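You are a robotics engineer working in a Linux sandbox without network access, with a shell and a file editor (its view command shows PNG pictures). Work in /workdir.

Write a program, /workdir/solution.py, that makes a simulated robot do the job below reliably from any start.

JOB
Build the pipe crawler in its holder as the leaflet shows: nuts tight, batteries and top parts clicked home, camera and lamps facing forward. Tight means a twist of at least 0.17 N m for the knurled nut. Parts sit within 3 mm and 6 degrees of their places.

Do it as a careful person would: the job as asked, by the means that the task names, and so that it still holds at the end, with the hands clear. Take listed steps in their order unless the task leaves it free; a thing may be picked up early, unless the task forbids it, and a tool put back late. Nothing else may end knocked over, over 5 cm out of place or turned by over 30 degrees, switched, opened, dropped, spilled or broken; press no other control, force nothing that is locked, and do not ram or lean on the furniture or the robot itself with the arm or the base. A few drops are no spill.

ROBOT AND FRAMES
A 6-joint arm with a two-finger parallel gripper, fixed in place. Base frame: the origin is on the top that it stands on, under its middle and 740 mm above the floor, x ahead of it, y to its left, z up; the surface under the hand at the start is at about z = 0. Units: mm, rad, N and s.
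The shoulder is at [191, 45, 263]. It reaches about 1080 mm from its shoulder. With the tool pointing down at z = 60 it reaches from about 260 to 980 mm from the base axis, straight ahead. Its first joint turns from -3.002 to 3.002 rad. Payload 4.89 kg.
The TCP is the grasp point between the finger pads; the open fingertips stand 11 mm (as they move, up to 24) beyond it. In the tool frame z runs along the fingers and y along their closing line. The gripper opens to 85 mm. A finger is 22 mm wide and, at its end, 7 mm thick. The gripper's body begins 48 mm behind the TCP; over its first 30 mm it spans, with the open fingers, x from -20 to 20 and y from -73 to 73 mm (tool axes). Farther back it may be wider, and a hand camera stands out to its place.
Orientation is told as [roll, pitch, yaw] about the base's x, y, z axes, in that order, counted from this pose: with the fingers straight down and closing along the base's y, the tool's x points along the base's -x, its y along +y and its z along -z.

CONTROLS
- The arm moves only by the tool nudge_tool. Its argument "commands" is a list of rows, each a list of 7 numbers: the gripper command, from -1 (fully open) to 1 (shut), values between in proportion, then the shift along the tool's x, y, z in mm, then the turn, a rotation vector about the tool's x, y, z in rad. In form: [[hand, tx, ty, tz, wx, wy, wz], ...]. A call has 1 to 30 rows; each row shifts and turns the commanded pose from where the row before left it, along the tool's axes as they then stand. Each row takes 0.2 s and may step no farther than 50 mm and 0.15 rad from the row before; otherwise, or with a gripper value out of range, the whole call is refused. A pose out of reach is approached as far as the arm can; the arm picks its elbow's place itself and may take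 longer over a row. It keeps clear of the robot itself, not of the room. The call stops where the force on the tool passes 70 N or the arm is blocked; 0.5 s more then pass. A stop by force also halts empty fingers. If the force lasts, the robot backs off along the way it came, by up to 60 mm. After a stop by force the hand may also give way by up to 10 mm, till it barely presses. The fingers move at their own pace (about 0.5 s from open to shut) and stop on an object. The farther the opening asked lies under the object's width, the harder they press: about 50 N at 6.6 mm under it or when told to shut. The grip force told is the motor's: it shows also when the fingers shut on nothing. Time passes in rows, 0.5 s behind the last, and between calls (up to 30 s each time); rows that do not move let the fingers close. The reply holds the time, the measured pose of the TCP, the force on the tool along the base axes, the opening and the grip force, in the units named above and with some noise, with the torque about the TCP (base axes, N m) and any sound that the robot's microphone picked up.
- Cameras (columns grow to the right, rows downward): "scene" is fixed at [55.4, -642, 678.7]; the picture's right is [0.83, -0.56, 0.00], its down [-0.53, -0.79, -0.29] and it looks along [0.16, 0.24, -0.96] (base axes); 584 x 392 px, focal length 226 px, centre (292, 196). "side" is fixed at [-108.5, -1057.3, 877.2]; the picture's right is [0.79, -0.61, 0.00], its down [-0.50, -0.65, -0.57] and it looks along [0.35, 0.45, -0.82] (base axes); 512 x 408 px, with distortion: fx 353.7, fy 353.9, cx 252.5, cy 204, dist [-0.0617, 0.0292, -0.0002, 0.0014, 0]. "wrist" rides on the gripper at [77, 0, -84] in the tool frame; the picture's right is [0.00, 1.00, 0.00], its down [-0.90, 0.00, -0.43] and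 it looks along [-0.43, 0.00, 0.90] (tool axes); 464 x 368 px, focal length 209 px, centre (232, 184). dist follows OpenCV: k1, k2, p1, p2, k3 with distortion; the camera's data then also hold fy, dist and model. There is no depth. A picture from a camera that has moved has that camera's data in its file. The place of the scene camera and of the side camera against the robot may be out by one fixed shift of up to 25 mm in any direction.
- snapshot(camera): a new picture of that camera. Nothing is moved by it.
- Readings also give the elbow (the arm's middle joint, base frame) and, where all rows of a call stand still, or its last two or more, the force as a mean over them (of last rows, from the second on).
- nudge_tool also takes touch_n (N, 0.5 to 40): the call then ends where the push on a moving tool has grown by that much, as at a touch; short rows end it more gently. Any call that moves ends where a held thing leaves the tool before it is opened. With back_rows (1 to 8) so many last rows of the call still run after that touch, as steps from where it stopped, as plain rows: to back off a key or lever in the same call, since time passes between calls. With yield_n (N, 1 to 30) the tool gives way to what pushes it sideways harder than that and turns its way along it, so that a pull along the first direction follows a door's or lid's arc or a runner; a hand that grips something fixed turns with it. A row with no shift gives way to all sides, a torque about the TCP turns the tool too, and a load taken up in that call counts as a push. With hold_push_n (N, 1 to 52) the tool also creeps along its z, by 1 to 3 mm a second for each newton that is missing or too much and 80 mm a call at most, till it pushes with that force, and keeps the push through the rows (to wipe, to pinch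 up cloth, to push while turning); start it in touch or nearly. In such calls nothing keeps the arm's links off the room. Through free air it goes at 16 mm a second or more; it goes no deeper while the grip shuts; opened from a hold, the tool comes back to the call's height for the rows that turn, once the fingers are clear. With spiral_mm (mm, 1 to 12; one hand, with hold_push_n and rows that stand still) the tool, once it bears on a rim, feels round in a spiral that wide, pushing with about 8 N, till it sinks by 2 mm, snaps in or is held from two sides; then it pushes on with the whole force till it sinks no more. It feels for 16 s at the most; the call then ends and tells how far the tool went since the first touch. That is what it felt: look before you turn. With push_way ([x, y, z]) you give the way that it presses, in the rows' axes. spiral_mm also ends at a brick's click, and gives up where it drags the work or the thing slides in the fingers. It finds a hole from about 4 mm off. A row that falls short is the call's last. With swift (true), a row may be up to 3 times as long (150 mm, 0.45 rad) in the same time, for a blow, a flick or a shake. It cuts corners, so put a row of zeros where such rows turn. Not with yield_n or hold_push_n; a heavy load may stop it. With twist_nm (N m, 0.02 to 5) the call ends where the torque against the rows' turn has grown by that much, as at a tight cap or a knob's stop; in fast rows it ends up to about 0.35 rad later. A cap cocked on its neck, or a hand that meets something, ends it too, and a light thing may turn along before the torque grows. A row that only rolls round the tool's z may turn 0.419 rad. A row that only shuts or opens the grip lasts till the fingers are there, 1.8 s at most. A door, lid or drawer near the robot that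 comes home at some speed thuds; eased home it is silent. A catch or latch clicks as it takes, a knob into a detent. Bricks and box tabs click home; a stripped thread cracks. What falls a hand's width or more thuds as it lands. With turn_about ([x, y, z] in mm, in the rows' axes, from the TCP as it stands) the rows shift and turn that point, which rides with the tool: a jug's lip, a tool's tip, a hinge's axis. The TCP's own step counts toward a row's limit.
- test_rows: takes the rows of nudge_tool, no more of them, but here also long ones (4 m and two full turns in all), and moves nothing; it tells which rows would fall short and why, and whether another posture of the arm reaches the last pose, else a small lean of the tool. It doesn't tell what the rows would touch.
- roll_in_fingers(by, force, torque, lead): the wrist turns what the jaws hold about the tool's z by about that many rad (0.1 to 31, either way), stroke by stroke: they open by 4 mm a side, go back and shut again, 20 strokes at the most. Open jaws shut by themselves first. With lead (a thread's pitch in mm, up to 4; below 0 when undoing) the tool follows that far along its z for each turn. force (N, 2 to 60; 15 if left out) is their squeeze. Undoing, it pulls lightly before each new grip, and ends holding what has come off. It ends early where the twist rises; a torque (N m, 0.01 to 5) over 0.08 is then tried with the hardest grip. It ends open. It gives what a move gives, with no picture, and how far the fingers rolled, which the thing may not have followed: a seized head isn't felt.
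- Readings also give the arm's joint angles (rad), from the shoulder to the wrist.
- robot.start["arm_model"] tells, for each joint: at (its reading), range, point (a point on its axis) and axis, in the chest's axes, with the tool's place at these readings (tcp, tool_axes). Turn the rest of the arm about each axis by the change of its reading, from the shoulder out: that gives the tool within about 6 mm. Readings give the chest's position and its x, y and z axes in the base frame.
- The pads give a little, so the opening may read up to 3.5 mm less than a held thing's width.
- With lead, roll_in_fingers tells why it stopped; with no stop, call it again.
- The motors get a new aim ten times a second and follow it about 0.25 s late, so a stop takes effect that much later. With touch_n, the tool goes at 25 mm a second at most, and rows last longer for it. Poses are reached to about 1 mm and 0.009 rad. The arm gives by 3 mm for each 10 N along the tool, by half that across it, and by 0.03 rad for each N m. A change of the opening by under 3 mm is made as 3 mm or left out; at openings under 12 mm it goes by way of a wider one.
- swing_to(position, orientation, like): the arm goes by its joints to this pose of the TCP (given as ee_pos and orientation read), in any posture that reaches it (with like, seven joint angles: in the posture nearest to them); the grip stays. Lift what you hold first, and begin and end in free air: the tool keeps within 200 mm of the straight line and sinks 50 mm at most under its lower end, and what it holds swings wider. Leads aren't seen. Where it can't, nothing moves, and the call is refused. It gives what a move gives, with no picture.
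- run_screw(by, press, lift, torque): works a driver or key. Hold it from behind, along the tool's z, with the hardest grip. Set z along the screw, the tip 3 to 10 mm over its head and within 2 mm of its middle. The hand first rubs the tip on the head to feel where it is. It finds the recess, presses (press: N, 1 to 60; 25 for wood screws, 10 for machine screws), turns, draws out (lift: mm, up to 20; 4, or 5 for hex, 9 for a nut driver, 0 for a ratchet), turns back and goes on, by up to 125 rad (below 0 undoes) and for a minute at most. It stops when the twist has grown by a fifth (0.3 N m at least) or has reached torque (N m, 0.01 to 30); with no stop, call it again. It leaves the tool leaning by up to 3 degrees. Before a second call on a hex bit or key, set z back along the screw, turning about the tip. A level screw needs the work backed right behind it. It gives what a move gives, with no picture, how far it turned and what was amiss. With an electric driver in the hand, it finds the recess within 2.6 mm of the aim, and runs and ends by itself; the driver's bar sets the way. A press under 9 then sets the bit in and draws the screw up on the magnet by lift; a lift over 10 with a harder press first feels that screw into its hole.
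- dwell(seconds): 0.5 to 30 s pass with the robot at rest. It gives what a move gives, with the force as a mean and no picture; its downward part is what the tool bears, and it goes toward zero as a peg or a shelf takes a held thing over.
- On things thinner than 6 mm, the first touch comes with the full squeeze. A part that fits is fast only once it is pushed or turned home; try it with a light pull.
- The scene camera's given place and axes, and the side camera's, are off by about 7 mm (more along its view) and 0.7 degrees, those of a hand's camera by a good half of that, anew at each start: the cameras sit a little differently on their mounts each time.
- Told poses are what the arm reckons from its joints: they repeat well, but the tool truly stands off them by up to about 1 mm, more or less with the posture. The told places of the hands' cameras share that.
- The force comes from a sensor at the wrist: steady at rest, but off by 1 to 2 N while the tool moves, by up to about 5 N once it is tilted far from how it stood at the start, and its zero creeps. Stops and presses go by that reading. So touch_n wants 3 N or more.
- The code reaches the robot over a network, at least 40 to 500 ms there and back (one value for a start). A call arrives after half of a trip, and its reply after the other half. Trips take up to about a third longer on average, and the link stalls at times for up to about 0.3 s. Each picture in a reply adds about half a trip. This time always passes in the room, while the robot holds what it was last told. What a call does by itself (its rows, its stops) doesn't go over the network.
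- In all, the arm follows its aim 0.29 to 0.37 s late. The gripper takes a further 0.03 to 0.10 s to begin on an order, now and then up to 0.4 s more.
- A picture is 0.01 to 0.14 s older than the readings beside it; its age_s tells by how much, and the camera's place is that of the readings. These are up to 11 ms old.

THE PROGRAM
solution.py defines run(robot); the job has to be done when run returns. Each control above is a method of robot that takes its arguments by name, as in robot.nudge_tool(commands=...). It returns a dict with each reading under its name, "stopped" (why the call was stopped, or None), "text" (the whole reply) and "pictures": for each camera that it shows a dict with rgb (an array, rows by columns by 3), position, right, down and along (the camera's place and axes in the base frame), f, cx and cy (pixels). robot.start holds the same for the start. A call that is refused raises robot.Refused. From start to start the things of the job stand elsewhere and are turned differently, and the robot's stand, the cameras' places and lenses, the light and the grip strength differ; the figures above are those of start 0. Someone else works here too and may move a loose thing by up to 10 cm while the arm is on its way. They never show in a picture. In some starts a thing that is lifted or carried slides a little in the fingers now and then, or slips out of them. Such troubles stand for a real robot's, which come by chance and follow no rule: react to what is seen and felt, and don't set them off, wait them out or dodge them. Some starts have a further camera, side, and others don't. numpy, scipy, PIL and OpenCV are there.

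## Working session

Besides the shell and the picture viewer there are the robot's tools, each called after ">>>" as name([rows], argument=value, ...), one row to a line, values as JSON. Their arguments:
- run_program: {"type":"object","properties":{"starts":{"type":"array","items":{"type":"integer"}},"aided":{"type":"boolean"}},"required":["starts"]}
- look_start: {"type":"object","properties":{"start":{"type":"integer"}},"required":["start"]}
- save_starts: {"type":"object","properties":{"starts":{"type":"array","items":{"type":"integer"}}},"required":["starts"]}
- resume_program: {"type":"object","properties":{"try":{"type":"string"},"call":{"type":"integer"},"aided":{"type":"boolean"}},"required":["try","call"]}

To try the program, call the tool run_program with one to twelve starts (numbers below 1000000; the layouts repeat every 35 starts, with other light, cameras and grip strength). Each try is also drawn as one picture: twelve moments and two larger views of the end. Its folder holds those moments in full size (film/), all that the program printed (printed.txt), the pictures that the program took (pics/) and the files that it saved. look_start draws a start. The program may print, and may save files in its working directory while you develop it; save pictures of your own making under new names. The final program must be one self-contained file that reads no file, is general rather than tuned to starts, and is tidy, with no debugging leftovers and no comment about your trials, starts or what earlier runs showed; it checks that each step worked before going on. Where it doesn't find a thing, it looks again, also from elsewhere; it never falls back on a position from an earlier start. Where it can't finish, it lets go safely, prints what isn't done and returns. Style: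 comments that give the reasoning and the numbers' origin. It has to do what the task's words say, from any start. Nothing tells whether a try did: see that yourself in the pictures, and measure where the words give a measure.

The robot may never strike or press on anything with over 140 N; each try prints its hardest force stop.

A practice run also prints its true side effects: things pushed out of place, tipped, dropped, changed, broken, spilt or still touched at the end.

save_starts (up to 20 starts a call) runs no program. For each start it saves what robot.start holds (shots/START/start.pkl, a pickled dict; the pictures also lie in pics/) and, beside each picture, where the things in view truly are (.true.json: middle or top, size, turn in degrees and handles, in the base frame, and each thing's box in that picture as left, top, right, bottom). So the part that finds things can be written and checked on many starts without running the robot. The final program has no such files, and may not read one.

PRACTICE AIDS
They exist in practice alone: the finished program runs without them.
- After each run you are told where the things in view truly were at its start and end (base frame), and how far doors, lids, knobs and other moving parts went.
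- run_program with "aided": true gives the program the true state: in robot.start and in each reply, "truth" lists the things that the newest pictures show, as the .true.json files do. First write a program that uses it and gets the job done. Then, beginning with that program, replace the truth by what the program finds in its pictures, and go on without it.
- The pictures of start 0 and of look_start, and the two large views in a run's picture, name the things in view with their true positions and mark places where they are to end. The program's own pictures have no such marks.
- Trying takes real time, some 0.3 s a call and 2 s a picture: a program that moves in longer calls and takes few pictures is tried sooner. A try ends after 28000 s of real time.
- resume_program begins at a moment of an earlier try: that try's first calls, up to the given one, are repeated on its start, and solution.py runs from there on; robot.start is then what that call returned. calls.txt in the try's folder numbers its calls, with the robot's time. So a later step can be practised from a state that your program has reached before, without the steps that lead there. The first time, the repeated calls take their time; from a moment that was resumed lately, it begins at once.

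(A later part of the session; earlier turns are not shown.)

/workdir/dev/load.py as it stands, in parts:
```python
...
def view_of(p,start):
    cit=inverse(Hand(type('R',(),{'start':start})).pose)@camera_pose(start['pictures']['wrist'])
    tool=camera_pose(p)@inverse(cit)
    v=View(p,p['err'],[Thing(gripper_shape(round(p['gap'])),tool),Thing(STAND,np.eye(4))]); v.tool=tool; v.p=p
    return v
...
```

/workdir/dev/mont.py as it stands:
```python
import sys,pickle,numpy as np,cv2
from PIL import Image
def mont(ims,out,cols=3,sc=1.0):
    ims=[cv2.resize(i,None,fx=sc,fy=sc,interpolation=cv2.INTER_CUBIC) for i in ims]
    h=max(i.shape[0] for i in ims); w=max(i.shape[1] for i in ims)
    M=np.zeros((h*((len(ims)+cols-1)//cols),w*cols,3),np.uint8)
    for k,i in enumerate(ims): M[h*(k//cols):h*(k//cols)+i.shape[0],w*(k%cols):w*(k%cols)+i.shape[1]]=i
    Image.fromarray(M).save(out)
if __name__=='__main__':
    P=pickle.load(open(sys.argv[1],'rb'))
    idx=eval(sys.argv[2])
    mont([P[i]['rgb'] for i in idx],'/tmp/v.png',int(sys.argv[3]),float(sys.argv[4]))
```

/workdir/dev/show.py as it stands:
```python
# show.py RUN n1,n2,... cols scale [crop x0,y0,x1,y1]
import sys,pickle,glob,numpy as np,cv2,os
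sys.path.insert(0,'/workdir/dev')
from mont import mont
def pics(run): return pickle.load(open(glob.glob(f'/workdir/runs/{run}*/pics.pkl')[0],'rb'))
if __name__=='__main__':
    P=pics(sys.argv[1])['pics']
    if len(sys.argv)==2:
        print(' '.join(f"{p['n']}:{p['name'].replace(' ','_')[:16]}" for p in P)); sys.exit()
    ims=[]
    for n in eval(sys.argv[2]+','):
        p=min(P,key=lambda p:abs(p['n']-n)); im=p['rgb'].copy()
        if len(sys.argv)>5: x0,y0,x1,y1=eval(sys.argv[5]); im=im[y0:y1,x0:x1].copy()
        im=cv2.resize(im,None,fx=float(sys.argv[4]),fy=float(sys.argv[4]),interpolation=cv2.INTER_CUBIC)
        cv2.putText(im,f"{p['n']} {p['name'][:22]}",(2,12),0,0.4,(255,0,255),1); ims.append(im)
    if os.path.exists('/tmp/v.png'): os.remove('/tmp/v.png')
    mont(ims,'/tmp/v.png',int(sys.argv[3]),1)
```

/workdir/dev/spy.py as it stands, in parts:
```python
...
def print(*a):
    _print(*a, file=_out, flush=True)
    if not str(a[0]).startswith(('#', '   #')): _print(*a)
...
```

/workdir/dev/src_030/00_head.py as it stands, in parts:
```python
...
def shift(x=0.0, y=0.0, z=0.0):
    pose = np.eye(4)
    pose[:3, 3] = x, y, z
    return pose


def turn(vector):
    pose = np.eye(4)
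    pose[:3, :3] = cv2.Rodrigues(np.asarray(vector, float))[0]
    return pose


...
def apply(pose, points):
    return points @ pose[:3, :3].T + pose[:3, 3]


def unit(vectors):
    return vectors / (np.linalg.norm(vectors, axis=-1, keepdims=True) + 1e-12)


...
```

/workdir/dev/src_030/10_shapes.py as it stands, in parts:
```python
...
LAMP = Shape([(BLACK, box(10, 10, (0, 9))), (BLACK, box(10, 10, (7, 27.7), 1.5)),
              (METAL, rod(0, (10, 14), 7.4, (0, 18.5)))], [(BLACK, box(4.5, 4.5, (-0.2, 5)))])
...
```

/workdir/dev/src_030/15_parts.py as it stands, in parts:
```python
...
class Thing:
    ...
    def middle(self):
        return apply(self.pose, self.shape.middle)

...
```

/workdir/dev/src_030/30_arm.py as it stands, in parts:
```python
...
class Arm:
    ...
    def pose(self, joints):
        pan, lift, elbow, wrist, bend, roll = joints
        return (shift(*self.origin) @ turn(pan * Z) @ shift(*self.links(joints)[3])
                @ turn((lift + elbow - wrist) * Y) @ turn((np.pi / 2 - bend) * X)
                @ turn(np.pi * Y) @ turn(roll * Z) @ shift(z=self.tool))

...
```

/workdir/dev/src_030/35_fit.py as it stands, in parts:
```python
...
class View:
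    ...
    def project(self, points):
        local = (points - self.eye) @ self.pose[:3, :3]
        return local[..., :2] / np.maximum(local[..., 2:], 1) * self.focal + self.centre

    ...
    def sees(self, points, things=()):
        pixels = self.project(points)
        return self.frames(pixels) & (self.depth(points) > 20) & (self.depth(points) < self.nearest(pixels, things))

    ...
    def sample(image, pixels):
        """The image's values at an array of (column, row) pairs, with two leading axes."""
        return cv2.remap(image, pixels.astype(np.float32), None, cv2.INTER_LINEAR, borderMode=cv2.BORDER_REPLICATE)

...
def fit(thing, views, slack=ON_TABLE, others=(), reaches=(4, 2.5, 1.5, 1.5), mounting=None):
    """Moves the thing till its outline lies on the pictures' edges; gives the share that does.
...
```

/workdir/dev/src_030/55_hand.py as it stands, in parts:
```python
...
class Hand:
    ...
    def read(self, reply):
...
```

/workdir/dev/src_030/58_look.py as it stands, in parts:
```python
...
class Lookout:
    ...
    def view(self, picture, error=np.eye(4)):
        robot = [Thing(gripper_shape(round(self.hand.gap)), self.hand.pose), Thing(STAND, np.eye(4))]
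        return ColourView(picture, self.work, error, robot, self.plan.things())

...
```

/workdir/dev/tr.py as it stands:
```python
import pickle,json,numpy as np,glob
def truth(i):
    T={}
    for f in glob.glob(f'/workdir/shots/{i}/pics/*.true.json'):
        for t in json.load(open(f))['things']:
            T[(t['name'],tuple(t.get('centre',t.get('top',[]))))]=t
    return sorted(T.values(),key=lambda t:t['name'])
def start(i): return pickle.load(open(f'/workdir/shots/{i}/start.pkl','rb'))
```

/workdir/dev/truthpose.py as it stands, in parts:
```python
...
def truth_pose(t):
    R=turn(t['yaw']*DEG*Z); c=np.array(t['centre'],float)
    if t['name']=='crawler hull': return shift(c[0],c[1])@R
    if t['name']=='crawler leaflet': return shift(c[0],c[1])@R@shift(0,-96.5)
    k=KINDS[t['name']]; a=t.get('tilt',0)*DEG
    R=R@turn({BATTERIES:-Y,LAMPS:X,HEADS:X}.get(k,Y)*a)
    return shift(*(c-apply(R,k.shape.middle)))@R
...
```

```bash
cd /workdir/dev; cat src/50_plan.py src/55_hand.py
```

```text
# ------------------------------------------------------------------------------------- planning

# The tool's pose in the part's frame; the gap on the part and before; how much wider a skew may leave it.
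Grasp = collections.namedtuple("Grasp", "tool width opening play", defaults=(0,))
# The part's poses before and after; its seat in the hull's frame, if it goes there; whether it is
# lodged there already and only has to go deeper; and whether it is raked along instead of lifted.
Move = collections.namedtuple("Move", "source grasp target seat lodged raked", defaults=(None, False, False))
NO_LOAD = np.zeros((0, 4))
STAND_OFF = 85      # from here the camera has the part in full view, and the hand is above the others
TIP_ROOM = 2.5      # between fingertip and table: twice what the arm's reckoning may be out
UPRIGHT_REACH = 900     # from the first joint's axis; farther out the hand has to lean
RAKE_STROKE = 130   # from the arm's farthest reach to where the hand can point straight down
OVERHANG = 230      # how far hand and wrist may stray from the work, into a room that is unknown


def corridor(pose):
    """The way in to a tool pose, from the stand-off; the last 15 mm go straight down."""
    return [shift(*STAND_OFF * unit(Z - pose[:3, 2])) @ pose, shift(z=15) @ pose, pose]


def load_balls(shape, grasp):
    return move_balls(inverse(grasp.tool), as_balls(lattice(box(*zip(shape.low, shape.high)), 14)))


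def pad_contact(shape, tool, width):
    """The area in mm2 on which each pad bears; 0 if a wider bit of the shape is within 1 mm of them."""
    def inside(half_gap, spare):
        across, along = np.meshgrid(np.linspace(-10 - spare, 10 + spare, 11), np.linspace(-37, spare - 1, 19))
        return [(shape.clearance(apply(tool, np.c_[across.ravel(), np.full(across.size, side * half_gap),
                                                   along.ravel() + fingertip(width)])) < 0).sum() for side in BOTH]

    return 0 if any(inside(width / 2 + 1.5, 2)) else 4 * min(inside(width / 2 - 0.9, 0))


def stands(pose):
    """Whether a part is upright within 14 degrees, which flat pads can still square up."""
    return pose[2, 2] > np.cos(14 * DEG)


def turns_needed(up):
    """How many quarter turns stand a part upright."""
    return int(round(1 - up[2]))


def strain(joints):
    """0 in a comfortable posture; more near the stand's pole, stretched, folded or twisted."""
    pan, _, elbow, _, bend, roll = joints
    return (3 * ramp(-pan, 1.5, 2) + 2 * ramp(elbow, 0.5, 0) + 3 * ramp(elbow, 2.35, 2.75)
            + ramp(abs(bend - np.pi / 2), 0.6, 1.3) + ramp(abs(roll), 1.5, 3) / 2)


def beyond(corners, points):
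    """How far each point lies outside the polygon round these corners, seen from above."""
    sides = ConvexHull(np.array(corners)[:, :2], qhull_options="QJ").equations
    return (points[:, :2] @ sides[:, :2].T + sides[:, 2]).max(1)


def clearance(balls, things):
    """The least distance between the balls and the things, up to 40 mm."""
    least = 40.0
    for thing in things:
        away = np.linalg.norm(balls[:, :3] - thing.middle, axis=1) - balls[:, 3]
        near = balls[away < thing.shape.radius + least]
        if len(near):
            least = min(least, (thing.clearance(near[:, :3]) - near[:, 3]).min())
    return least


class Planner:
    """Finds grasps, free spots and routes among the things on the table."""

    def __init__(self, arm, tool):
        self.arm = arm
        self.fixed = [Thing(STAND, np.eye(4))]
        self.crawler = Thing(HULL_IN_HOLDER)
        self.fitted = []            # the steps that are done
        self.loose = []
        self.on_table = []          # points where the table is known to be
        self.visited = [arm.origin, tool[:3, 3], tool[:3, 3] + 20 * X, tool[:3, 3] + 20 * Y]
        self.clutter = LEAFLET.high[2]      # how high the things may be that haven't been seen
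        self.barred = []            # tool poses that did not work out
        self.daring = False         # whether tight and skewed grasps count too

    def things(self, without=None):
        return [thing for thing in [*self.fixed, self.crawler, *self.loose]
                if thing is not without and thing.pose is not None]

    def pieces(self):
        """The parts that are fitted, one by one; as obstacles they belong to the crawler's shape."""
        return [Part(kind, self.crawler.pose @ seat) for kind, seat in self.fitted]

    def fix(self, part, seat):
        self.loose.remove(part)
        self.fitted.append((part.kind, seat))
        self.crawler.shape = self.crawler.shape.joined(part.shape, seat)

    def room(self, joints, gap, load=NO_LOAD, without=None):
        """How near the robot and its load come to a thing, its bulk to the table or to itself."""
        pose = self.arm.pose(joints)
        long_links, wrist = self.arm.balls(joints)
        body = move_balls(pose, BODY_BALLS)
        front = np.vstack([body, wrist])
        bulk = np.vstack([front, long_links[6:]])
        balls = np.vstack([bulk, move_balls(pose, np.vstack([finger_balls(round(gap)), load]))])
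        return min(clearance(balls, self.things(without)), (bulk[:, 2] - bulk[:, 3]).min(),
                   (cdist(body[:, :3], long_links[:, :3]) - body[:, 3:] - long_links[:, 3]).min(),
                   OVERHANG - (beyond(self.on_table + self.visited, front) + front[:, 3]).max())

    def effort(self, pose):
        """The greatest strain on the way in to a tool pose; infinite where it can't be done."""
        joints = [self.arm.solve(step) for step in corridor(pose)[::2]]
        if any(q is None for q in joints) or any(
                distance(pose, other) < 15 and angle_between(pose, other) < 0.2 for other in self.barred):
            return np.inf
        return max(strain(q) for q in joints)

    def passable(self, part, pose, grasp, margin, load_margin):
        """Whether the hand gets to the part in this pose, and away with it, with room to spare."""
        top, low, end = corridor(pose @ grasp.tool)
        load = load_balls(part.shape, grasp)
        hand = np.vstack([finger_balls(round(grasp.opening)), BODY_BALLS])
        for tool in (end, low, blend(low, top, 0.33), blend(low, top, 0.67), top):
            joints = self.arm.solve(tool)
            if (joints is None or self.room(joints, 85 if tool is top else grasp.opening, without=part) < margin
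                    or clearance(move_balls(tool, hand), [Thing(part.shape, pose)]) < 0.8
                    or clearance(move_balls(tool, load), self.things(part)) < load_margin):
                return False
        return True

    def opened(self, part, pose, grasp):
        """The grasp with the widest opening that gets through, or None."""
        # The load is taken as a box, which may well reach into a close neighbour.
        overlap = min(0, clearance(move_balls(pose @ grasp.tool, load_balls(part.shape, grasp)), self.things(part)))
        for spare, margin in [(22, 6), (12, 6)] + [(8, 2)] * self.daring:
            wide = grasp._replace(opening=min(grasp.width + grasp.play + spare, 85))
            if self.passable(part, pose, wide, margin, overlap - 8):
                return wide
        return None

    def seating(self, part, pose, seat):
        """The move that takes an upright part from above and straight to its seat, or None."""
        if not stands(pose):
            return None
        kind, goal, options = part.kind, self.crawler.pose @ seat, []
        closing, tips, width = kind.hold
        for side in BOTH:
            grasp = Grasp(frame(side * closing, -Z, tips + fingertip(width) * Z), width, width + 7)
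            sources, targets = [sorted((self.effort(at @ twin @ grasp.tool), k) for k, twin
                                       in enumerate(kind.twins)) for at in (pose, goal)]
            options += [(first + second, grasp, pose @ kind.twins[i], goal @ kind.twins[j])
                        for first, i in sources for second, j in targets[:2] if first + second < np.inf]
        for _, grasp, source, target in sorted(options, key=lambda option: option[0]):
            if self.room(self.arm.solve(target @ grasp.tool), grasp.opening, without=part) > 0.5:
                if kind.lodged(pose, goal):
                    return Move(shift(z=max(pose[2, 3] - goal[2, 3], 0)) @ target, grasp, target, seat, True)
                wide = self.opened(part, source, grasp)
                if wide:
                    return Move(source, wide, target, seat)
        return None

    def grasps(self, part, pose, new_up=None):
        """Grasps to lift the part by and set it down as it lies, or with new_up on top; best first.

        The tool leans about the line along which the pads close, so the part can be tipped by the
        difference between the lean at which it is taken and that at which it is left.
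        """
        up, options = pose[2, :3], []
        skews = np.arange(-3, 4) * 11 * DEG if self.daring and new_up is None else (0,)
        new_up = part.kind.settled(pose) if new_up is None else new_up
        for rank, (closing, middle, width) in enumerate(part.kind.grips):
            if abs(closing @ up) > (0.8 if self.daring else 0.4) or abs(closing @ new_up) > 0.25:
                continue
            corners = np.vstack([*finger_solids(width), *finger_solids(min(width + 22 + 12 * self.daring, 85))])
            for side, lean, skew in itertools.product(BOTH, np.arange(-70, 71, 7) * DEG, skews):
                line = apply(turn(skew * up), closing)
                top = unit(up - line * (line @ up))
                back = np.cos(lean) * top + np.sin(lean) * np.cross(line, top)
                if min(back @ up, back @ new_up) < np.cos(71 * DEG):
                    continue
                # The pads reach half their width past the middle, unless the table is in the way.
                tool = frame(side * line, -back, middle) @ shift(z=11 - fingertip(width))
                for way in (up, new_up):
                    lowest = (apply(tool, corners) @ way).min() - (part.shape.points @ way).min()
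                    tool = shift(*unit(way - line * (line @ way)) * max(0, TIP_ROOM - lowest)) @ tool
                area = pad_contact(part.shape, tool, width) if skew == 0 else 50
                if area >= 30:
                    cost = self.effort(pose @ tool) + 0.15 * rank + 5 * abs(skew) + 40 / area - back @ (up + new_up)
                    options.append((cost, Grasp(tool, width, 85, 20 * abs(skew))))
        for cost, grasp in sorted(options, key=lambda option: option[0]):
            grasp = cost < np.inf and self.opened(part, pose, grasp)
            if grasp:
                yield grasp

    def spots(self, part, pose):
        """A few roomy places on the table, in easy reach and near the way to the crawler."""
        polar = np.array(list(itertools.product(np.arange(400, 781, 25), np.arange(-1.7, 2.6, 0.04))))
        points = self.arm.origin * (1, 1, 0) + 30 * Z + polar[:, :1] * np.c_[
            np.cos(polar[:, 1]), np.sin(polar[:, 1]), np.zeros(len(polar))]
        points = points[beyond(self.on_table, points) < -10]
        others = [*self.things(part), Thing(FINISHED, self.crawler.pose)]
        free = np.min([thing.clearance(points) for thing in others], axis=0) - part.shape.radius / 3
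        cost = cdist(points, [pose[:3, 3], self.crawler.middle]).sum(1) - 6 * np.minimum(free, 70 + part.shape.radius)
        chosen, doubtful = [], [tool[:3, 3] for tool in self.barred]     # something unseen may lie there
        for k in np.argsort(cost):
            if len(chosen) < 8 and free[k] > 30 and all(np.linalg.norm(points[k] - p) > 70 for p in chosen + doubtful):
                chosen.append(points[k])
        return [shift(x, y) for x, y, _ in chosen]

    def landings(self, part, pose, grasp, up):
        """Moves that leave the part, held by this grasp, on a free spot with this side up; best first."""
        targets = [(0.3 * rank, spot @ turn(yaw * DEG * Z) @ part.kind.resting(up))
                   for rank, spot in enumerate(self.spots(part, pose)) for yaw in range(0, 360, 30)]
        costs = [cost + self.effort(target @ grasp.tool) + 0.1 * angle_between(target, pose)
                 for cost, target in targets]
        for k in np.argsort(costs):
            if costs[k] < np.inf and self.passable(part, targets[k][1], grasp, margin=10, load_margin=20):
                yield Move(pose, grasp, targets[k][1])

    def transfers(self, part, pose, new_up=None):
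        """Moves that leave the part on a free spot, as it lies or with new_up on top; best first."""
        up = part.kind.settled(pose) if new_up is None else new_up
        for grasp in itertools.islice(self.grasps(part, pose, new_up), 6):
            yield from itertools.islice(self.landings(part, pose, grasp, up), 6)

    def rakings(self, part):
        """Moves that draw a part along the table, toward the robot first.

        The shut fingertips go down behind it, or only behind its top: the cover's peg is 7 mm high.
        """
        fingers, pose = finger_balls(0), part.pose
        inward, heights = unit((self.arm.origin - part.middle) * (1, 1, 0)), apply(pose, part.shape.points)[:, 2]
        if heights.min() > 2:       # it lies on something
            return
        for yaw, aside, level, lean in itertools.product(sorted(range(-160, 181, 20), key=abs), (0, -0.65, 0.65),
                                                         (TIP_ROOM, heights.max() + TIP_ROOM - PEG), (0, 30, 38, 45)):
            way = apply(turn(yaw * DEG * Z), inward)
            across = np.cross(way, Z)
            tool = (shift(*part.middle[:2], level) @ shift(*aside * part.shape.radius * across)
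                    @ turn(-lean * DEG * across) @ frame(across, -Z, np.zeros(3)) @ shift(-11, 0, -fingertip(0)))
            if clearance(move_balls(tool, fingers), [part]) > 0 or self.effort(tool) == np.inf:
                continue
            while clearance(move_balls(shift(*2 * way) @ tool, fingers), [part]) < TIP_ROOM - 0.1:
                tool = shift(*-way) @ tool
            grasp = Grasp(inverse(pose) @ tool, 0, 0)
            lane = [shift(*stroke * way) @ pose for stroke in np.linspace(0, RAKE_STROKE, 5)]
            spare = min(10, clearance(move_balls(tool, load_balls(part.shape, grasp)), self.things(part)) - 1)
            if (self.effort(tool) < np.inf and beyond([self.arm.origin, *self.on_table], lane[-1][None, :3, 3]) < 20
                    and all(self.passable(part, place, grasp, 6, spare) for place in lane)):
                yield Move(pose, grasp, lane[-1], raked=True)

    def first_move(self, part, pose, seat, moves):
        """The first of this many moves that bring the part from this pose to its seat, or None."""
        if moves == 1:
            return self.seating(part, pose, seat)
        needed = turns_needed(part.kind.settled(pose))
        ups = [up for up in part.kind.ups if turns_needed(up) == needed - 1] + [None] * (moves > needed + 1)
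        return next((move for up in ups for move in self.transfers(part, pose, up)
                     if self.first_move(part, move.target, seat, moves - 1)), None)

    def next_move(self, part, seat):
        """The part's next move toward its seat: with room to spare, after raking if need be; else daring."""
        def from_pose(pose):
            least = turns_needed(part.kind.settled(pose)) + 1
            return self.first_move(part, pose, seat, least) or self.first_move(part, pose, seat, least + 1)

        self.daring = False
        move = from_pose(part.pose)
        if move is None:
            move = next((move for move in itertools.islice(self.rakings(part), 8) if from_pose(move.target)), None)
        if move is None:
            self.daring = True
            move = from_pose(part.pose)
        return move

    def move_aside(self, part):
        """A move that takes the part to a free spot, else one that rakes it away; or None."""
        for self.daring in (False, True):
            for move in self.transfers(part, part.pose):
                return move
        return next(self.rakings(part), None)

    def neighbours(self, part):
        """The loose parts that an open hand at this one may meet, the nearest first."""
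        gaps = {other: other.clearance(part.middle[None])[0] - part.shape.radius
                for other in self.loose if other is not part and other.pose is not None}
        return [other for other in sorted(gaps, key=gaps.get) if gaps[other] < 73]

    def hemmed_in(self, part):
        """Whether the finished crawler would be in the way: of the fingers, or of a wrist that has to lie low."""
        built = Thing(FINISHED, self.crawler.pose)
        near = clearance(as_balls(apply(part.pose, part.shape.points)), [built])
        far_out = self.arm.polar(part.middle)[0] > UPRIGHT_REACH
        if near <= 8 or (near >= 40 and not far_out):
            return near <= 8
        later = copy.copy(self)
        later.daring, later.crawler, later.loose = False, built, [] if far_out else self.loose
        return not any(later.grasps(part, part.pose)) and not (far_out and any(later.rakings(part)))

    def viewpoint(self, point, away, facing=None):
        """A free tool pose that points at a place from so far away, or None.

        The camera is to be on the side that facing names, if any. It leans only to gain reach.
        """
        outward = unit((point - self.arm.origin) * (1, 1, 0))
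        options = []
        for lean, yaw in itertools.product((0, -15, 15, 30, 45), range(0, 360, 30)):
            pose = (shift(*point) @ turn(lean * DEG * np.cross(outward, Z)) @ turn(yaw * DEG * Z)
                    @ frame(np.cross(Z, outward), -Z, away * Z))
            joints = self.arm.solve(pose)
            if joints is not None and pose[2, 3] > self.clutter + 30:
                wish = -outward if facing is None else facing
                options.append((strain(joints) + abs(lean) / 20 - 2 * wish @ pose[:3, 0], pose, joints))
        return next((pose for _, pose, joints in sorted(options, key=lambda option: option[0])
                     if self.room(joints, 85) > 20), None)

    def route(self, start, goal, gap, load=NO_LOAD, without=None):
        """Tool poses from these joint angles to those: straight, else by way of a raised posture.

        Away from its ends a route keeps 25 mm from everything known, if it can, and as much above
        the clutter: that clears any loose part, also one that has been moved unseen.
        """
        hand = np.vstack([finger_balls(round(gap)), load])[:, :3]

        def spare(joints):
            lowest = apply(self.arm.pose(joints), hand)[:, 2].min()
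            return min(self.room(joints, gap, load, without), lowest - self.clutter)

        ends = [(self.arm.pose(joints), spare(joints)) for joints in (start, goal)]
        detours = [(0, 600), *itertools.product((0.12, 0.25, 0.45, 0.7, 1), (600, 430, 780))]
        for margin, swing, (share, radius) in itertools.product((25, 10), (0, 1), detours):
            raised = self.arm.solve(frame(Y, -Z, (self.arm.origin[0] + radius, 0, 400)))
            raised[0] = self.arm.polar(self.on_table[0] if self.on_table else self.visited[1])[1]
            vias = [start, *[q + share * (raised - q) * (swing, 1, 1, 1, 1, 0) for q in (start, goal)], goal]
            # A step of the path shifts the hand by 30 mm or so.
            path = np.vstack([np.linspace(a, b, int(np.abs((b - a) * (30, 25, 18, 12, 12, 5)).max()) + 2)
                              for a, b in zip(vias, vias[1:])])
            if all(spare(q) >= min(margin, *[least - 3 + margin / 125 * distance(self.arm.pose(q), end)
                                             for end, least in ends]) for q in path):
                return [self.arm.pose(q) for q in path]
        raise Setback("no free route")


# --------------------------------------------------------------------------------------- moving

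GIVE = np.array([0.15, 0.15, 0.3])      # mm for each N along the tool's axes, as given for the arm


def paced(poses, step=46.0):
    """One pose for each row, along the line through these poses, with a gentle start and end."""
    marks = np.cumsum([0] + [max(distance(a, b) / step, angle_between(a, b) / 0.14, 1e-9)
                             for a, b in zip(poses, poses[1:])])
    for count in itertools.count(1):
        sizes = np.minimum(1, 0.4 * np.minimum(np.arange(count) + 1, count - np.arange(count)))
        if sizes.sum() >= marks[-1]:
            break
    places = np.interp(np.cumsum(sizes) / sizes.sum() * marks[-1], marks, np.arange(len(poses)))
    legs = np.minimum(places.astype(int), len(poses) - 2)
    return [blend(poses[leg], poses[leg + 1], place - leg) for leg, place in zip(legs, places)]


class Hand:
    """Moves the tool along poses, and keeps the newest readings."""

    def __init__(self, robot):
        self.robot = robot
        self.opening, self.aim = 85.0, None
        self.held = 0.0     # the gap at which the fingers took hold of what they carry
        self.snaps = 0      # how many catches have been heard
        self.tare = 0.0     # what the force sensor read for z when the hand was last in free air
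        self.read(robot.start)

    def read(self, reply):
        self.reply, self.gap, self.stopped = reply, reply["finger_gap"], reply["stopped"] or ""
        self.snaps += any(line.startswith("heard") and "snap" in line for line in reply["text"].splitlines())
        self.joints = np.delete(reply["joint angles"], 2)       # the third of the seven is idle
        self.pose = shift(*reply["ee_pos"])
        self.pose[:3, :3] = Rotation.from_euler("xyz", reply["orientation"]).as_matrix() * (-1, 1, -1)
        # Rows count from the robot's aim, which it does not tell. What was last asked for and what
        # it reads are each within half a millimetre of that; their mean is nearer still.
        near = self.aim is not None and distance(self.aim, self.pose) < 1.5 and (
            angle_between(self.aim, self.pose) < 0.012)
        self.aim = blend(self.aim, self.pose, 0.5) if near else self.pose

    def call(self, control, **arguments):
        try:
            self.read(control(**arguments))
        except self.robot.Refused as refusal:
            self.aim = self.pose
            raise Setback(f"the robot refused: {refusal}") from refusal
        if "blocked" in self.stopped:
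            raise Setback(self.stopped)
        # The pads' give accounts for 3.5 mm at most.
        if self.held and (self.gap < self.held - 4 or "left the tool" in self.stopped):
            self.held = 0.0
            raise Setback("it slipped from the grip")

    def rows(self, poses, **options):
        """Runs one row for each pose; tells whether nothing stopped it."""
        for first in range(0, len(poses), 30):
            steps = [inverse(a) @ b for a, b in itertools.pairwise([self.aim, *poses[first:first + 30]])]
            self.aim = poses[first + len(steps) - 1]
            self.call(self.robot.nudge_tool, **options, commands=[
                [1 - self.opening / 42.5, *step[:3, 3].tolist(), *turn_vector(step).tolist()] for step in steps])
            if self.stopped:
                return False
        return True

    def go(self, *poses, step=46.0):
        """Through free air. The still row at the end lets the arm catch up before a picture."""
        goal = poses[-1]
        if self.rows(paced([self.aim, *poses], step) + [goal]) and distance(self.pose, goal) > 3:
            self.rows(paced([self.aim, goal], step) + [goal])       # it set out under load, and so off its aim
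        if self.stopped or distance(self.pose, goal) > 8:
            raise Setback(f"the arm did not get there ({self.stopped})")
        self.tare = self.reply["contact_force"][2]

    def feel(self, *poses, force=8, step=5.0):
        """Slowly, ready to stop at a touch; tells whether it did."""
        return not self.rows(paced([self.aim, *poses], step), touch_n=force)

    def touch(self, pose):
        """As lightly as the sensor allows, and so slowly that the late stop adds only a few N."""
        return self.feel(pose, force=4, step=1.5)

    def grip(self, opening):
        self.held, self.opening = 0.0, float(np.clip(opening, 0, 85))
        self.rows([self.aim])

    def clasp(self):
        """Shuts the fingers; tells whether something is between them."""
        self.grip(0)
        self.held = self.gap * (self.gap > 4)
        return self.held > 0

    def press(self, force, seconds=1.0, **options):
        """Pushes along the tool with this force, and eases off till little more than the sensor's error is left."""
        if self.rows([self.aim] * round(seconds / 0.2), hold_push_n=force, **options):
            for _ in range(3):
                # The robot's aim lies beyond the tool by what the arm has given.
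                self.aim = self.pose @ shift(*-GIVE * (self.reply["contact_force"] @ self.pose[:3, :3]))
                self.rows(paced([self.aim, self.pose], 10))
                if self.reply["contact_force"][2] - self.tare < 6:
                    break

    def holds_fast(self):
        """A light pull. A part that is fast takes one end of the crawler along, which weighs 2.5 N or more."""
        start, raised = self.aim, shift(z=5) @ self.aim
        self.rows(paced([start, raised], 2) + [raised] * 3)
        pull = self.tare - self.reply["contact_force"][2]
        self.touch(start)
        return pull > 1.7

    def roll(self, **arguments):
        """Turns what is between the fingers, which open for each new stroke."""
        self.held = 0.0
        self.call(self.robot.roll_in_fingers, **arguments)

    def above(self, pose):
        return self.pose[2, 3] - pose[2, 3]

    def withdraw(self):
        self.go(*corridor(self.pose)[1::-1], step=25)
```

```bash
cd /workdir/dev; cat tsurv2.py; cat load.py; cat spy.py; cat truthpose.py; cat ed.py; ls ../runs | sed 's/_start.*//' | uniq -c | tr '\n' ' '; df -h /workdir | tail -1
```

```text
"""Replays the survey on the pictures of unaided tries. Truth = the layout's saved start."""
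exec(open('/workdir/dev/load.py').read())
import json
from PIL import Image
def all_truth(s):
    T={}
    for k in range(s%35,55,35):
        for t in truth(k): T[(t['name'],tuple(np.round(np.array(t['centre'])/3)))]=t
    out=[]
    for t in T.values():
        if not any(o['name']==t['name'] and np.linalg.norm(np.array(o['centre'])-t['centre'])<6 for o in out): out.append(t)
    return out
def pictures(folder):
    calls=[l.split() for l in open(folder+'/calls.txt')]
    snaps=[int(c[0]) for c in calls if c[3]=='snapshot']
    fs=sorted(glob.glob(folder+'/pics/*_wrist.json'))
    out=[]
    for n,f in zip([0]+snaps,fs[:34]):
        p=json.load(open(f)); p['rgb']=np.array(Image.open(f[:-5]+'.png').convert('RGB')); p['n']=n; p['t']=float(calls[n-1][1]) if n else 0
        for k in ('position','right','down','along'): p[k]=np.array(p[k])
        out.append(p)
    return out
def scene(folder):
    """sweeps (lists of pictures), hull pose, camera error, fixed things"""
    s=int(folder.split('start')[-1]); P=pictures(folder); st=start(s%35)
    tool0=frame(Y,-Z,np.zeros(3)); c0=camera_pose(P[0])
    cit=np.eye(4); cit[:3,:3]=np.c_[(0,1,0),(-0.9,0,-0.43),(-0.43,0,0.9)]; cit[:3,:3]=unit(cit[:3,:3].T).T; cit[:3,3]=(77,0,-84)
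    cit=inverse(Hand(type('R',(),{'start':st})).pose)@camera_pose(st['pictures']['wrist'])
    for p in P: p['tool']=camera_pose(p)@inverse(cit)
    aim=lambda p,away: apply(p['tool'],np.array([0,0,away]))
    cal=[p for p in P if abs(aim(p,120)[2]-HULL_TOP)<6 and p['n']>4][:4]
    work=np.mean([aim(p,120) for p in cal],0)*(1,1,0)
    rest=[p for p in P if p['n']>cal[-1]['n']]
    ring=list(itertools.takewhile(lambda p: abs(aim(p,230)[2])<8,rest))
    cut=next((k+1 for k,(a,b) in enumerate(zip(ring,ring[1:])) if b['t']-a['t']>17),len(ring))
    mk=lambda p,err=np.eye(4),things=(): ColourView(p,work,err,[Thing(gripper_shape(85),p['tool']),Thing(STAND,np.eye(4))],things)
    T=all_truth(s); L=[t for t in T if t['name']=='crawler leaflet']
    views=[mk(p) for p in cal]
    guess=best_of(Search(views[:1],[]).upright(HULL_IN_HOLDER,work,60,2)).pose
    share,H,err=calibrated(guess,views)
    sur=[mk(p) for p in P if 3<p['n']<cal[0]['n']][-4:]
    places=[H@turn(h*np.pi*Z)@shift(y=200)@turn(y*DEG*Z) for h in (0,1) for y in range(-12,13,6)]
    se=Search(sur,[Thing(STAND,np.eye(4)),Thing(HULL_IN_HOLDER,H)],on_bench=False)
    leaf=best_of(se.best(LEAFLET,q,380,20) for q in (places[:5],places[5:]))
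    if apply(inverse(H),leaf.pose[:3,3])[1]<0: H=H@turn(np.pi*Z)
    bins=ranked(Search(sur,[Thing(STAND,np.eye(4)),Thing(HULL_IN_HOLDER,H),Thing(LEAFLET,leaf.pose)],on_bench=False).upright(BIN,work,900,2),FAINT)
    return dict(s=s,sweeps=[x for x in (ring[:cut],ring[cut:]) if x],cal=cal,H=H,err=err,leaf=leaf.pose,bin=bins[0].pose if bins else None,work=work,T=T,share=share)
def lookout(S):
    L=Lookout.__new__(Lookout); st=start(S['s']%35); L.arm=Arm(st); L.plan=Planner(L.arm,shift(*st['ee_pos'])); L.crawler=L.plan.crawler
    L.crawler.pose=S['H']; L.work=S['work']; L.camera_error=S['err']
    L.plan.fixed+=[Thing(LEAFLET,S['leaf']),Thing(WALL,S['leaf'])]+([Thing(BIN,S['bin'])] if S['bin'] is not None else [])
    L.plan.loose=[Part(k) for k,_ in STEPS]
    L.mk=lambda p: ColourView(p,L.work,S['err'],[Thing(gripper_shape(85),p['tool']),Thing(STAND,np.eye(4))],L.plan.things())
    return L
def report(L,S):
    out=[]
    for p in L.plan.loose:
        if p.pose is None: out.append(p.kind.name.split()[-1]+':None'); continue
        d,a,t=perr(p.kind,p.pose,S['T'])
        if d>8: out.append(f"{p.kind.name.split()[-1]}:off {d:.0f} at {p.middle.round()}")
    return out
def prepare(folder):
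    try: return scene(folder)
    except Exception as e: print(folder,repr(e)); return None
def bench(S):
    L=lookout(S); t=time.process_time(); res=[]
    for sweep in S['sweeps']:
        if any(p.pose is None for p in L.plan.loose):
            L.name_parts([L.mk(p) for p in sweep],L.plan.loose); res.append(report(L,S))
    return f"{S['s']} views {[len(x) for x in S['sweeps']]} {res} cpu {time.process_time()-t:.0f}"
if len(sys.argv)>1:
    import multiprocessing as mp
    if sys.argv[1]=='prepare':
        with mp.Pool() as pool: D=[x for x in pool.map(prepare,sorted(glob.glob('/workdir/runs/03[013]_start*'))) if x]
        pickle.dump(D,open('/workdir/dev/surveys.pkl','wb')); print(len(D),[round(S['share'],2) for S in D])
    else:
        D=pickle.load(open('/workdir/dev/surveys.pkl','rb'))
        with mp.Pool() as pool:
            for line in pool.imap(bench,D): print(line,flush=True)
import glob,sys,time,pickle
for f in sorted(glob.glob('/workdir/dev/src/*.py')): exec(compile(open(f).read(),f,'exec'))
exec(open('/workdir/dev/truthpose.py').read())
from tr import *
np.set_printoptions(suppress=True,precision=2,linewidth=170)
from show import pics
from mont import mont
import os
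def view_of(p,start):
    cit=inverse(Hand(type('R',(),{'start':start})).pose)@camera_pose(start['pictures']['wrist'])
    tool=camera_pose(p)@inverse(cit)
    v=View(p,p['err'],[Thing(gripper_shape(round(p['gap'])),tool),Thing(STAND,np.eye(4))]); v.tool=tool; v.p=p
    return v
def overlay(v,things,sc=3,crop=None,others=()):
    im=cv2.resize(v.rgb.astype(np.uint8),None,fx=sc,fy=sc,interpolation=cv2.INTER_CUBIC); allp=[]
    for k,t in enumerate(things):
        pts,_=t.shape.outline(apply(inverse(t.pose),v.eye),np.linalg.norm(t.middle-v.eye)/v.focal*1.5); pts=apply(t.pose,pts); pts=pts[v.sees(pts,others)]
        px=(v.project(pts)+.5)*sc-.5; allp.append(px)
        for x,y in px: im[min(int(round(y)),len(im)-1),int(round(x))]=[(255,0,255),(0,255,255),(0,255,0)][k%3]
    if crop:
        c=((v.project(things[0].middle)+.5)*sc).astype(int); w,h=crop; x0=int(np.clip(c[0]-w//2,0,im.shape[1]-w)); y0=int(np.clip(c[1]-h//2,0,im.shape[0]-h)); im=im[y0:y0+h,x0:x0+w]
    return im
def save(ims,cols,sc=1):
    if os.path.exists('/tmp/v.png'): os.remove('/tmp/v.png')
    mont(ims,'/tmp/v.png',cols,sc)
def cview_of(p,start):
    v0=view_of(p,start); H=p['crawler']
    v=ColourView(p,H[:3,3] if H is not None else v0.tool[:3,3]*(1,1,0),p['err'],v0.robot); v.tool=v0.tool; v.p=p; return v
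CC=np.array([(0,0,0),(150,150,255),(255,255,0),(255,140,0),(255,0,0),(0,200,0),(0,0,255),(0,255,255),(255,255,255),(150,130,90)],float)
def paint(v):
    c=v.colours.copy(); c[PAPER]*=1.01; k=c.argmax(0); m=c.max(0)[...,None].clip(0,1); return (CC[k]*m+(1-m)*np.array([255,0,255])*.6).astype(np.uint8)
def perr(kind,pose,T):
    """error to nearest truth of this kind: mm, degrees (modulo twins)"""
    ts=[t for t in T if KINDS.get(t['name']) is kind]; m=apply(pose,kind.shape.middle)
    if not ts: return 999,999,None
    t=min(ts,key=lambda t:np.linalg.norm(t['centre']-m)); P=truth_pose(t)
    a=min(angle_between(pose@w,P) for w in kind.twins)/DEG
    if kind is AXLES: a=np.arccos(abs(pose[:3,1]@P[:3,1]).clip(0,1))/DEG
    if kind is NUTS: a=np.arccos((pose[:3,2]@P[:3,2]).clip(-1,1))/DEG
    return np.linalg.norm(t['centre']-m),a,t
ALL=[COVERS,AXLES,BATTERIES,NUTS,ANTENNAS,HEADS,MOTORS,LAMPS,MASTS]
def planner_at(D,n):
    p=min(D['pics'],key=lambda p:abs(p['n']-n)); s=D['start']; P=Planner(Arm(s),shift(*s['ee_pos'])); H=P.crawler.pose=p['crawler']; P.clutter=55
    P.fixed+=[Thing(sh,q) for sh,q in zip((LEAFLET,WALL,BIN),p['fixed'][1:])]
    K={k.name:k for k in ALL}; P.loose=[Part(K[a],b) for a,b in p['loose']]
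    first=next(q for q in D['pics'] if q['loose'] and all(b is not None for a,b in q['loose']))
    P.on_table=list(apply(H,np.vstack([np.zeros(3),box(250,230,0)])))+[apply(b,K[a].shape.middle) for a,b in first['loose']]
    P.visited+=[apply(H,np.array([x,y,0])) for x,y in RING]
    for k,seat in STEPS[:p['seated']]: P.crawler.shape=P.crawler.shape.joined(k.shape,seat)
    return P,p
def tum(start,name): return pickle.load(open(glob.glob(f'/workdir/runs/019_start{start}/t*{name}.pkl')[0],'rb'))
def crop_at(p,point,half=45,sc=3,label=''):
    v=View(p,p['err']); x,y=v.project(np.array(point,float)).round().astype(int)
    im=cv2.copyMakeBorder(p['rgb'],half,half,half,half,0)[max(y,0):max(y,0)+2*half,max(x,0):max(x,0)+2*half]
    if im.shape[:2]!=(2*half,2*half): im=np.zeros((2*half,2*half,3),np.uint8)
    im=cv2.resize(im,None,fx=sc,fy=sc,interpolation=cv2.INTER_CUBIC); cv2.putText(im,f"{p['n']} {label}",(2,12),0,0.4,(255,0,255),1); return im


# ======================= dev only
import pickle, time, traceback
np.set_printoptions(suppress=True, precision=2, linewidth=200)
_out = open('log.txt', 'w'); _print = print
def print(*a):
    _print(*a, file=_out, flush=True)
    if not str(a[0]).startswith(('#', '   #')): _print(*a)
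LOG = []; CTX = {'b': None, 'tag': [], 'last': None, 'seen': []}
TXT = 300
def terr(kind, pose, T=None):
    T = T or CTX['last']
    if pose is None: return 'None'
    m = apply(pose, kind.shape.middle)
    ts = [t for t in T or [] if KINDS.get(t['name']) is kind]
    if not ts: return f'at {m.round()} up {pose[2, :3].round(2)}'
    t = min(ts, key=lambda t: np.linalg.norm(t['centre'] - m)); d = m - t['centre']; tilt = np.arccos(pose[2, 2].clip(-1, 1)) / DEG
    a = kind.askew(pose, truth_pose(t)) / DEG if kind is not NUTS else tilt - t['tilt']
    return f"err {d.round(1)} {a:.0f}deg tilt {tilt:.0f}/{t['tilt']} z {t['centre'][2]:.0f}" + ' !!' * bool(np.linalg.norm(d) > 3.5)
class Spy:
    def __init__(s, r): s.r = r; s.start = r.start; s.Refused = r.Refused; s.n = 0
    def __getattr__(s, name):
        def call(**k):
            o = getattr(s.r, name)(**k); s.n += 1; b = CTX['b']; tag = '/'.join(CTX['tag'])
            if name == 'snapshot':
                CTX['last'] = o.get('truth'); CTX['seen'] += o.get('truth') or []
                p = dict(o['pictures'][k['camera']]); p.update(name=tag, n=s.n, gap=b.hand.gap, ee=b.hand.pose, truth=o.get('truth'), err=b.camera_error, crawler=b.crawler.pose,
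                    seated=len(b.plan.fitted), loose=[(x.kind.name, x.pose) for x in b.plan.loose], fixed=[x.pose for x in b.plan.fixed], cam=k['camera']); LOG.append(p)
            elif name != 'test_rows':
                opts = {a[:6]: v for a, v in k.items() if a != 'commands'}
                lines = [l for l in o['text'].split('\n') if not l.startswith('joints allow') and l.split(':')[0] not in ('t', 'ee_pos', 'orientation', 'contact_force', 'moment', 'finger_gap', 'finger_force', 'joint angles', 'elbow', 'chest position', 'chest axes', 'mean force', 'truth')]
                txt = ' | '.join(lines).replace('the force on the tool changed by as much as was asked', 'TOUCH').replace("; the commanded pose now lies on the row's line, as far along as the tool got", '').replace('; the commanded pose is now the measured one', '').replace('it sank and bears again, or is held from two sides', 'SANK').replace('the tool went since the first touch', 'went')
                quiet = 'set_down' in tag and 'TOUCH' in txt and k.get('touch_n') == 4 and 'heard' not in txt
                if not quiet and ((opts and 'touch_n' not in k) or o['stopped'] or 'heard' in txt):
                    e = CTX.get('end'); d = (np.array(o['ee_pos']) - e[:3, 3]) if e is not None else np.full(3, 99)
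                    print(f"   #{s.n} {name[:4]} {opts} d={(d if abs(d).max() < 60 else np.array(o['ee_pos'])).round(1)} F={o['contact_force']} gap={o['finger_gap']} {txt[:TXT]}".replace("'", ''))
            return o
        return call
def say(*a): b = CTX['b']; print(f"#{b.robot.n} t={b.hand.reply['t']:.0f}", *a)
def traced(name, show=None, cls=None):
    cls = cls or Builder; old = getattr(cls, name)
    def new(self, *a, **k):
        CTX['tag'].append(name + ''.join(' ' + x.kind.name for x in a if isinstance(x, Part))); before = CTX['b'].crawler.pose; t0 = time.process_time()
        try: out = old(self, *a, **k)
        finally: CTX['tag'].pop()
        if show: say(name, *show(self, out, before, *a), f'cpu {time.process_time() - t0:.0f}' * (time.process_time() - t0 > 3))
        return out
    setattr(cls, name, new)
def dpose(a, b):
    E = inverse(a) @ b; return f"{E[:3, 3].round(1)} {(turn_vector(E) / DEG).round(1)}"
def run(robot, inner=run):
    t0 = time.process_time(); init = Builder.__init__
    def hooked(self, r): CTX['b'] = self; init(self, r)
    Builder.__init__ = hooked
    try: inner(Spy(robot))
    except Exception: print(traceback.format_exc()[-1500:])
    verdict()
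    print('cpu', round(time.process_time() - t0), 'pics', len(LOG))
    pickle.dump(dict(start=robot.start, pics=LOG), open('pics.pkl', 'wb'))
_best = Search.best
def _logged(self, shape, *a, **k):
    m = _best(self, shape, *a, **k); CTX.setdefault('scores', []).append(m); return m
Search.best = _logged
def verdict():
    T = {}
    for t in CTX['seen'][-400:]:
        T[t.get('id') or (t['name'], tuple(np.round(np.array(t['centre']) / 20)))] = t
    ts = [t for p in LOG[-3:] for t in p['truth'] or []]
    hull = [t for t in CTX['seen'] if t['name'] == 'crawler hull']
    if not hull: return
    H, out = truth_pose(hull[-1]), []
    for kind, seat in STEPS:
        c = [t for t in ts if KINDS.get(t['name']) is kind]
        if not c: continue
        m = apply(H @ seat, kind.shape.middle); t = min(c, key=lambda t: np.linalg.norm(t['centre'] - m)); d = (t['centre'] - m) @ H[:3, :3]
        yaw = min(abs(wrap((t['yaw'] - hull[-1]['yaw']) * DEG + 2 * np.pi * k / len(kind.twins))) for k in range(len(kind.twins))) / DEG
        out.append(f"{kind.name.split()[-1]} {np.hypot(*d[:2]):.1f}/{d[2]:.1f}/{t.get('tilt', 0) * (kind is not AXLES)}/{yaw * (kind is not NUTS):.0f}")
    _print('verdict xy/z/tilt/yaw', 'hull z', hull[-1]['centre'][2], *out, file=_out, flush=True)
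def scores(n): out = [round(float(m.score), 2) for m in CTX.get('scores', [])[-n:]]; CTX['scores'] = []; return out
def hull_err(s):
    t = [t for t in CTX['seen'] if t['name'] == 'crawler hull']
    return dpose(truth_pose(t[-1]), s.crawler.pose) if t else s.crawler.pose[:3, 3]
traced('find_hull', lambda s, o, c: (scores(9), hull_err(s)))
traced('find_surroundings', lambda s, o, c: (scores(9), [apply(inverse(s.crawler.pose), t.pose[:3, 3])[:2].round() for t in s.plan.fixed[1:]]))
traced('calibrate', lambda s, o, c, *a: (dpose(np.eye(4), s.camera_error), 'hull', hull_err(s)))
def _named(s, o, c, v, parts):
    if not parts: return ()
    sc = {m.pose.tobytes(): m.score for m in CTX['scores'] if m.pose is not None}; CTX['scores'] = []
    errs = [(p, terr(p.kind, p.pose, CTX['seen'])) for p in parts]
    return len(v), *[f"{p.kind.name.split()[-1]} {sc.get(p.pose.tobytes(), 0) if p.pose is not None else 0:.2f}" + f' ({e})' * ('!!' in e or e == 'None') for p, e in errs]
traced('name_parts', _named)
traced('locate', lambda s, o, c, p, *l: (p.kind.name, scores(2), o, terr(p.kind, p.pose)))
traced('study', lambda s, o, c, p, place, r: (p.kind.name, place.round(), scores(5), terr(p.kind, o.pose)))
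traced('find', lambda s, o, c, p: (p.kind.name, terr(p.kind, p.pose), p.middle.round()))
traced('take', lambda s, o, c, m: ('move' if m.seat is None else 'seat', 'LODGED' * m.lodged, 'gap', s.hand.gap, 'of', m.grasp.width, 'play %.0f' % m.grasp.play * bool(m.grasp.play > 0), 'r %.0f' % s.arm.polar(m.source[:3, 3])[0], 'DARING' * s.plan.daring))
def _carry(s, o, c, p, m):
    d = distance(o.grasp.tool, m.grasp.tool); held = s.hand.pose @ inverse(o.grasp.tool); e = terr(p.kind, held)
    return ('SLID %.0f' % d if d else '', e)
traced('carry', _carry); traced('set_down'); traced('fit_in'); traced('inspect'); traced('recover', lambda *a: ())
traced('measure_crawler', lambda s, o, c, *a: (dpose(c, s.crawler.pose),)); traced('rake', lambda *a: ())
def _seat(s, o, c, p, views, others):
    k, pose = p.kind, p.pose; t = Thing(k.shape, pose); q = fit(t, views, IN_SEAT, others); return k.name, len(views), f'{q:.2f}', o, dpose(pose, t.pose), terr(k, pose)
traced('in_seat', _seat); traced('check_seat', lambda s, o, c, p: (p.kind.name, o, *((scores(1), terr(p.kind, p.pose)) if not o else ())))
_clasp = Hand.clasp
def _clasp2(self):
    out = _clasp(self); print(f'   #{self.robot.n} clasp gap {self.gap} lean {np.arccos(-self.pose[2, 2].clip(-1, 1)) / DEG:.0f} force {self.reply["finger_force"]}'); return out
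Hand.clasp = _clasp2
_touch = Hand.touch
def _touch2(self, pose):
    CTX['end'] = shift(z=SLIDE / 2 if any('fit_in' in t for t in CTX['tag']) else SLIDE + 2) @ pose; return _touch(self, pose)
Hand.touch = _touch2
KINDS={'wheel axle':AXLES,'gear motor':MOTORS,'battery pack':BATTERIES,'crawler cover':COVERS,'knurled nut':NUTS,'camera mast':MASTS,'camera head':HEADS,'head lamp':LAMPS,'stub antenna':ANTENNAS}
def truth_pose(t):
    R=turn(t['yaw']*DEG*Z); c=np.array(t['centre'],float)
    if t['name']=='crawler hull': return shift(c[0],c[1])@R
    if t['name']=='crawler leaflet': return shift(c[0],c[1])@R@shift(0,-96.5)
    k=KINDS[t['name']]; a=t.get('tilt',0)*DEG
    R=R@turn({BATTERIES:-Y,LAMPS:X,HEADS:X}.get(k,Y)*a)
    return shift(*(c-apply(R,k.shape.middle)))@R
def on_table(shape,P): return shift(z=-apply(P,shape.points)[:,2].min())@P
def fuse(shape,other,seat):
    return Shape(shape.solids+[(c,apply(seat,p)) for c,p in other.solids])
def wrap(angle): return (angle + np.pi) % (2 * np.pi) - np.pi
def sub(p,a,b):
    p='/workdir/dev/'+p; s=open(p).read(); assert a in s,(p,a); open(p,'w').write(s.replace(a,b))
def between(p,a,b,new):
    p='/workdir/dev/'+p; s=open(p).read(); i=s.index(a); j=s.index(b,i) if b else len(s); open(p,'w').write(s[:i]+new+s[j:])
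      1 003       1 004       1 005       1 006       1 007       1 008       1 009       1 010       2 011       6 013       8 014      11 015      12 016      12 017      10 018       6 019      12 020       1 021       1 022       1 023      12 024       1 025       8 026       1 027       8 028      12 029      12 030      12 031       1 032      12 033       1 034       2 035 /dev/vda        252G  8.7G   73G  11% /
```

```bash
cd /workdir; cat runs/031_start414/printed.txt | head -30; cd dev; ./py <<'EOF'
exec(open('load.py').read())
import collections
for r in ('014','016','017','019','024','026','028','029','035'):
    c=collections.Counter()
    for f in sorted(glob.glob(f'/workdir/runs/{r}_start*/pics.pkl')):
        try: D=pickle.load(open(f,'rb'))
        except Exception as e: c['bad']+=1; continue
        for p in D['pics']:
            if 'lamp' in p['name']: c[p['name']+(' T' if p.get('truth') else '')]+=1
    print(r,dict(c))
EOF
```

```text
wheel axle: the fingers missed it
knurled nut: it slipped from the grip
camera mast: it slipped from the grip
camera mast: it slipped from the grip
camera head: it slipped from the grip
head lamp: it does not go in
the crawler is built
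014 {'locate head lamp T': 10, 'fit_in head lamp/measure_seat T': 4}
016 {'locate head lamp T': 19, 'find head lamp T': 2, 'find head lamp/study head lamp T': 3, 'fit_in head lamp T': 8}
017 {}
019 {}
024 {'locate head lamp T': 60, 'carry head lamp T': 57}
026 {'locate head lamp T': 20, 'carry head lamp T': 19, 'find head lamp T': 2, 'find head lamp/study head lamp T': 3}
028 {'locate head lamp T': 49, 'carry head lamp T': 48, 'fit_in head lamp/check_seat head lamp T': 4, 'find head lamp T': 20, 'find head lamp/study head lamp T': 36, 'recover head lamp/carry head lamp T': 4}
029 {'locate head lamp T': 52, 'carry head lamp T': 50, 'find head lamp T': 212, 'find head lamp/study head lamp T': 279}
035 {'locate head lamp T': 12, 'carry head lamp T': 11}
```

```bash
cd /workdir/dev; cat > tsock.py <<'EOF'
exec(open('load.py').read())
def hollow(view,pose,others=()):
    """log of rim over middle brightness on the face at the pose's origin, facing -z"""
    ring=np.array([(np.cos(a),np.sin(a),0) for a in np.arange(16)*np.pi/8]); ring/=np.abs(ring).max(1,keepdims=True)
    pts=apply(pose,np.array([2*ring,7*ring]))
    cos=-unit(view.eye-pose[:3,3])@pose[:3,2]
    if cos<0.1 or not view.sees(pts.reshape(-1,3)-0.5*pose[:3,2],others).all(): return None
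    s=view.sample(view.rgb,view.project(pts)).mean(2)
    return cos,np.linalg.norm(view.eye-pose[:3,3]),np.median(s[0]),np.median(s[1]),np.percentile(s[1],25)
TOP=shift(z=27.7)@turn(np.pi*X)
EOF
./py <<'EOF'
exec(open('tsock.py').read())
rows=[]
for r in ('016','024','026','028','029','035'):
    for f in sorted(glob.glob(f'/workdir/runs/{r}_start*/pics.pkl')):
        D=pickle.load(open(f,'rb'))
        for p in D['pics']:
            if p['name']!='locate head lamp' or not p.get('truth'): continue
            v=view_of(p,D['start'])
            for t in p['truth']:
                if t['name']!='head lamp' or t.get('tilt',0) not in (0,90) or t['centre'][2]>20: continue
                th=Thing(LAMP,truth_pose(t))
                if np.linalg.norm(th.middle-v.eye)>260 or not v.sees(th.middle[None])[0]: continue
                sh=fit(th,[v])
                for nm,P in (('foot',th.pose),('top',th.pose@TOP)):
                    h=hollow(v,P)
                    if h: rows.append((nm,t.get('tilt',0),f.split('/')[3],p['n'],sh,*h))
pickle.dump(rows,open('/tmp/sock.pkl','wb'))
for nm in ('foot','top'):
    R=np.array([r[4:] for r in rows if r[0]==nm]); print(nm,len(R))
    for lo,hi in ((.1,.25),(.25,.4),(.4,.6),(.6,1.01)):
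        k=(R[:,1]>lo)&(R[:,1]<=hi)
        if k.any(): print(lo,k.sum(),'med',np.percentile(np.log((R[k,4]+3)/(R[k,3]+3)),[0,5,25,50,75,95,100]),'q25',np.percentile(np.log((R[k,5]+3)/(R[k,3]+3)),[0,5,25,50,75,95,100]),'mid',np.percentile(R[k,3],[0,50,100]))
EOF
```

```text
foot 23
0.1 2 med [1.27 1.3  1.41 1.55 1.7  1.81 1.84] q25 [1.2  1.22 1.32 1.44 1.56 1.66 1.68] mid [2.92 4.4  5.88]
0.25 13 med [0.33 0.4  0.59 0.87 1.06 1.9  1.99] q25 [0.08 0.21 0.45 0.8  0.94 1.86 1.94] mid [ 0.01 11.13 19.69]
0.4 5 med [0.88 0.91 1.   1.4  1.64 1.74 1.77] q25 [0.66 0.7  0.88 1.3  1.39 1.39 1.39] mid [0.66 3.72 6.38]
0.6 3 med [1.07 1.08 1.11 1.15 1.17 1.18 1.19] q25 [0.97 0.98 1.01 1.05 1.06 1.07 1.08] mid [1.28 3.41 5.17]
top 202
0.1 14 med [-0.1  -0.07 -0.02 -0.01  0.02  0.12  0.25] q25 [-0.36 -0.24 -0.12 -0.1  -0.07 -0.03 -0.03] mid [28.65 34.25 42.64]
0.25 12 med [-0.09 -0.08 -0.01 -0.    0.03  0.09  0.12] q25 [-0.16 -0.16 -0.13 -0.07 -0.04  0.02  0.03] mid [13.06 23.03 35.01]
0.4 24 med [-0.1  -0.07 -0.03 -0.    0.05  0.11  0.13] q25 [-0.4  -0.28 -0.18 -0.08 -0.02  0.01  0.02] mid [ 8.44 15.51 27.22]
0.6 152 med [-0.17 -0.07 -0.03 -0.01  0.    0.03  0.17] q25 [-0.53 -0.3  -0.16 -0.05 -0.03 -0.01  0.01] mid [ 4.49 30.51 67.31]
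```

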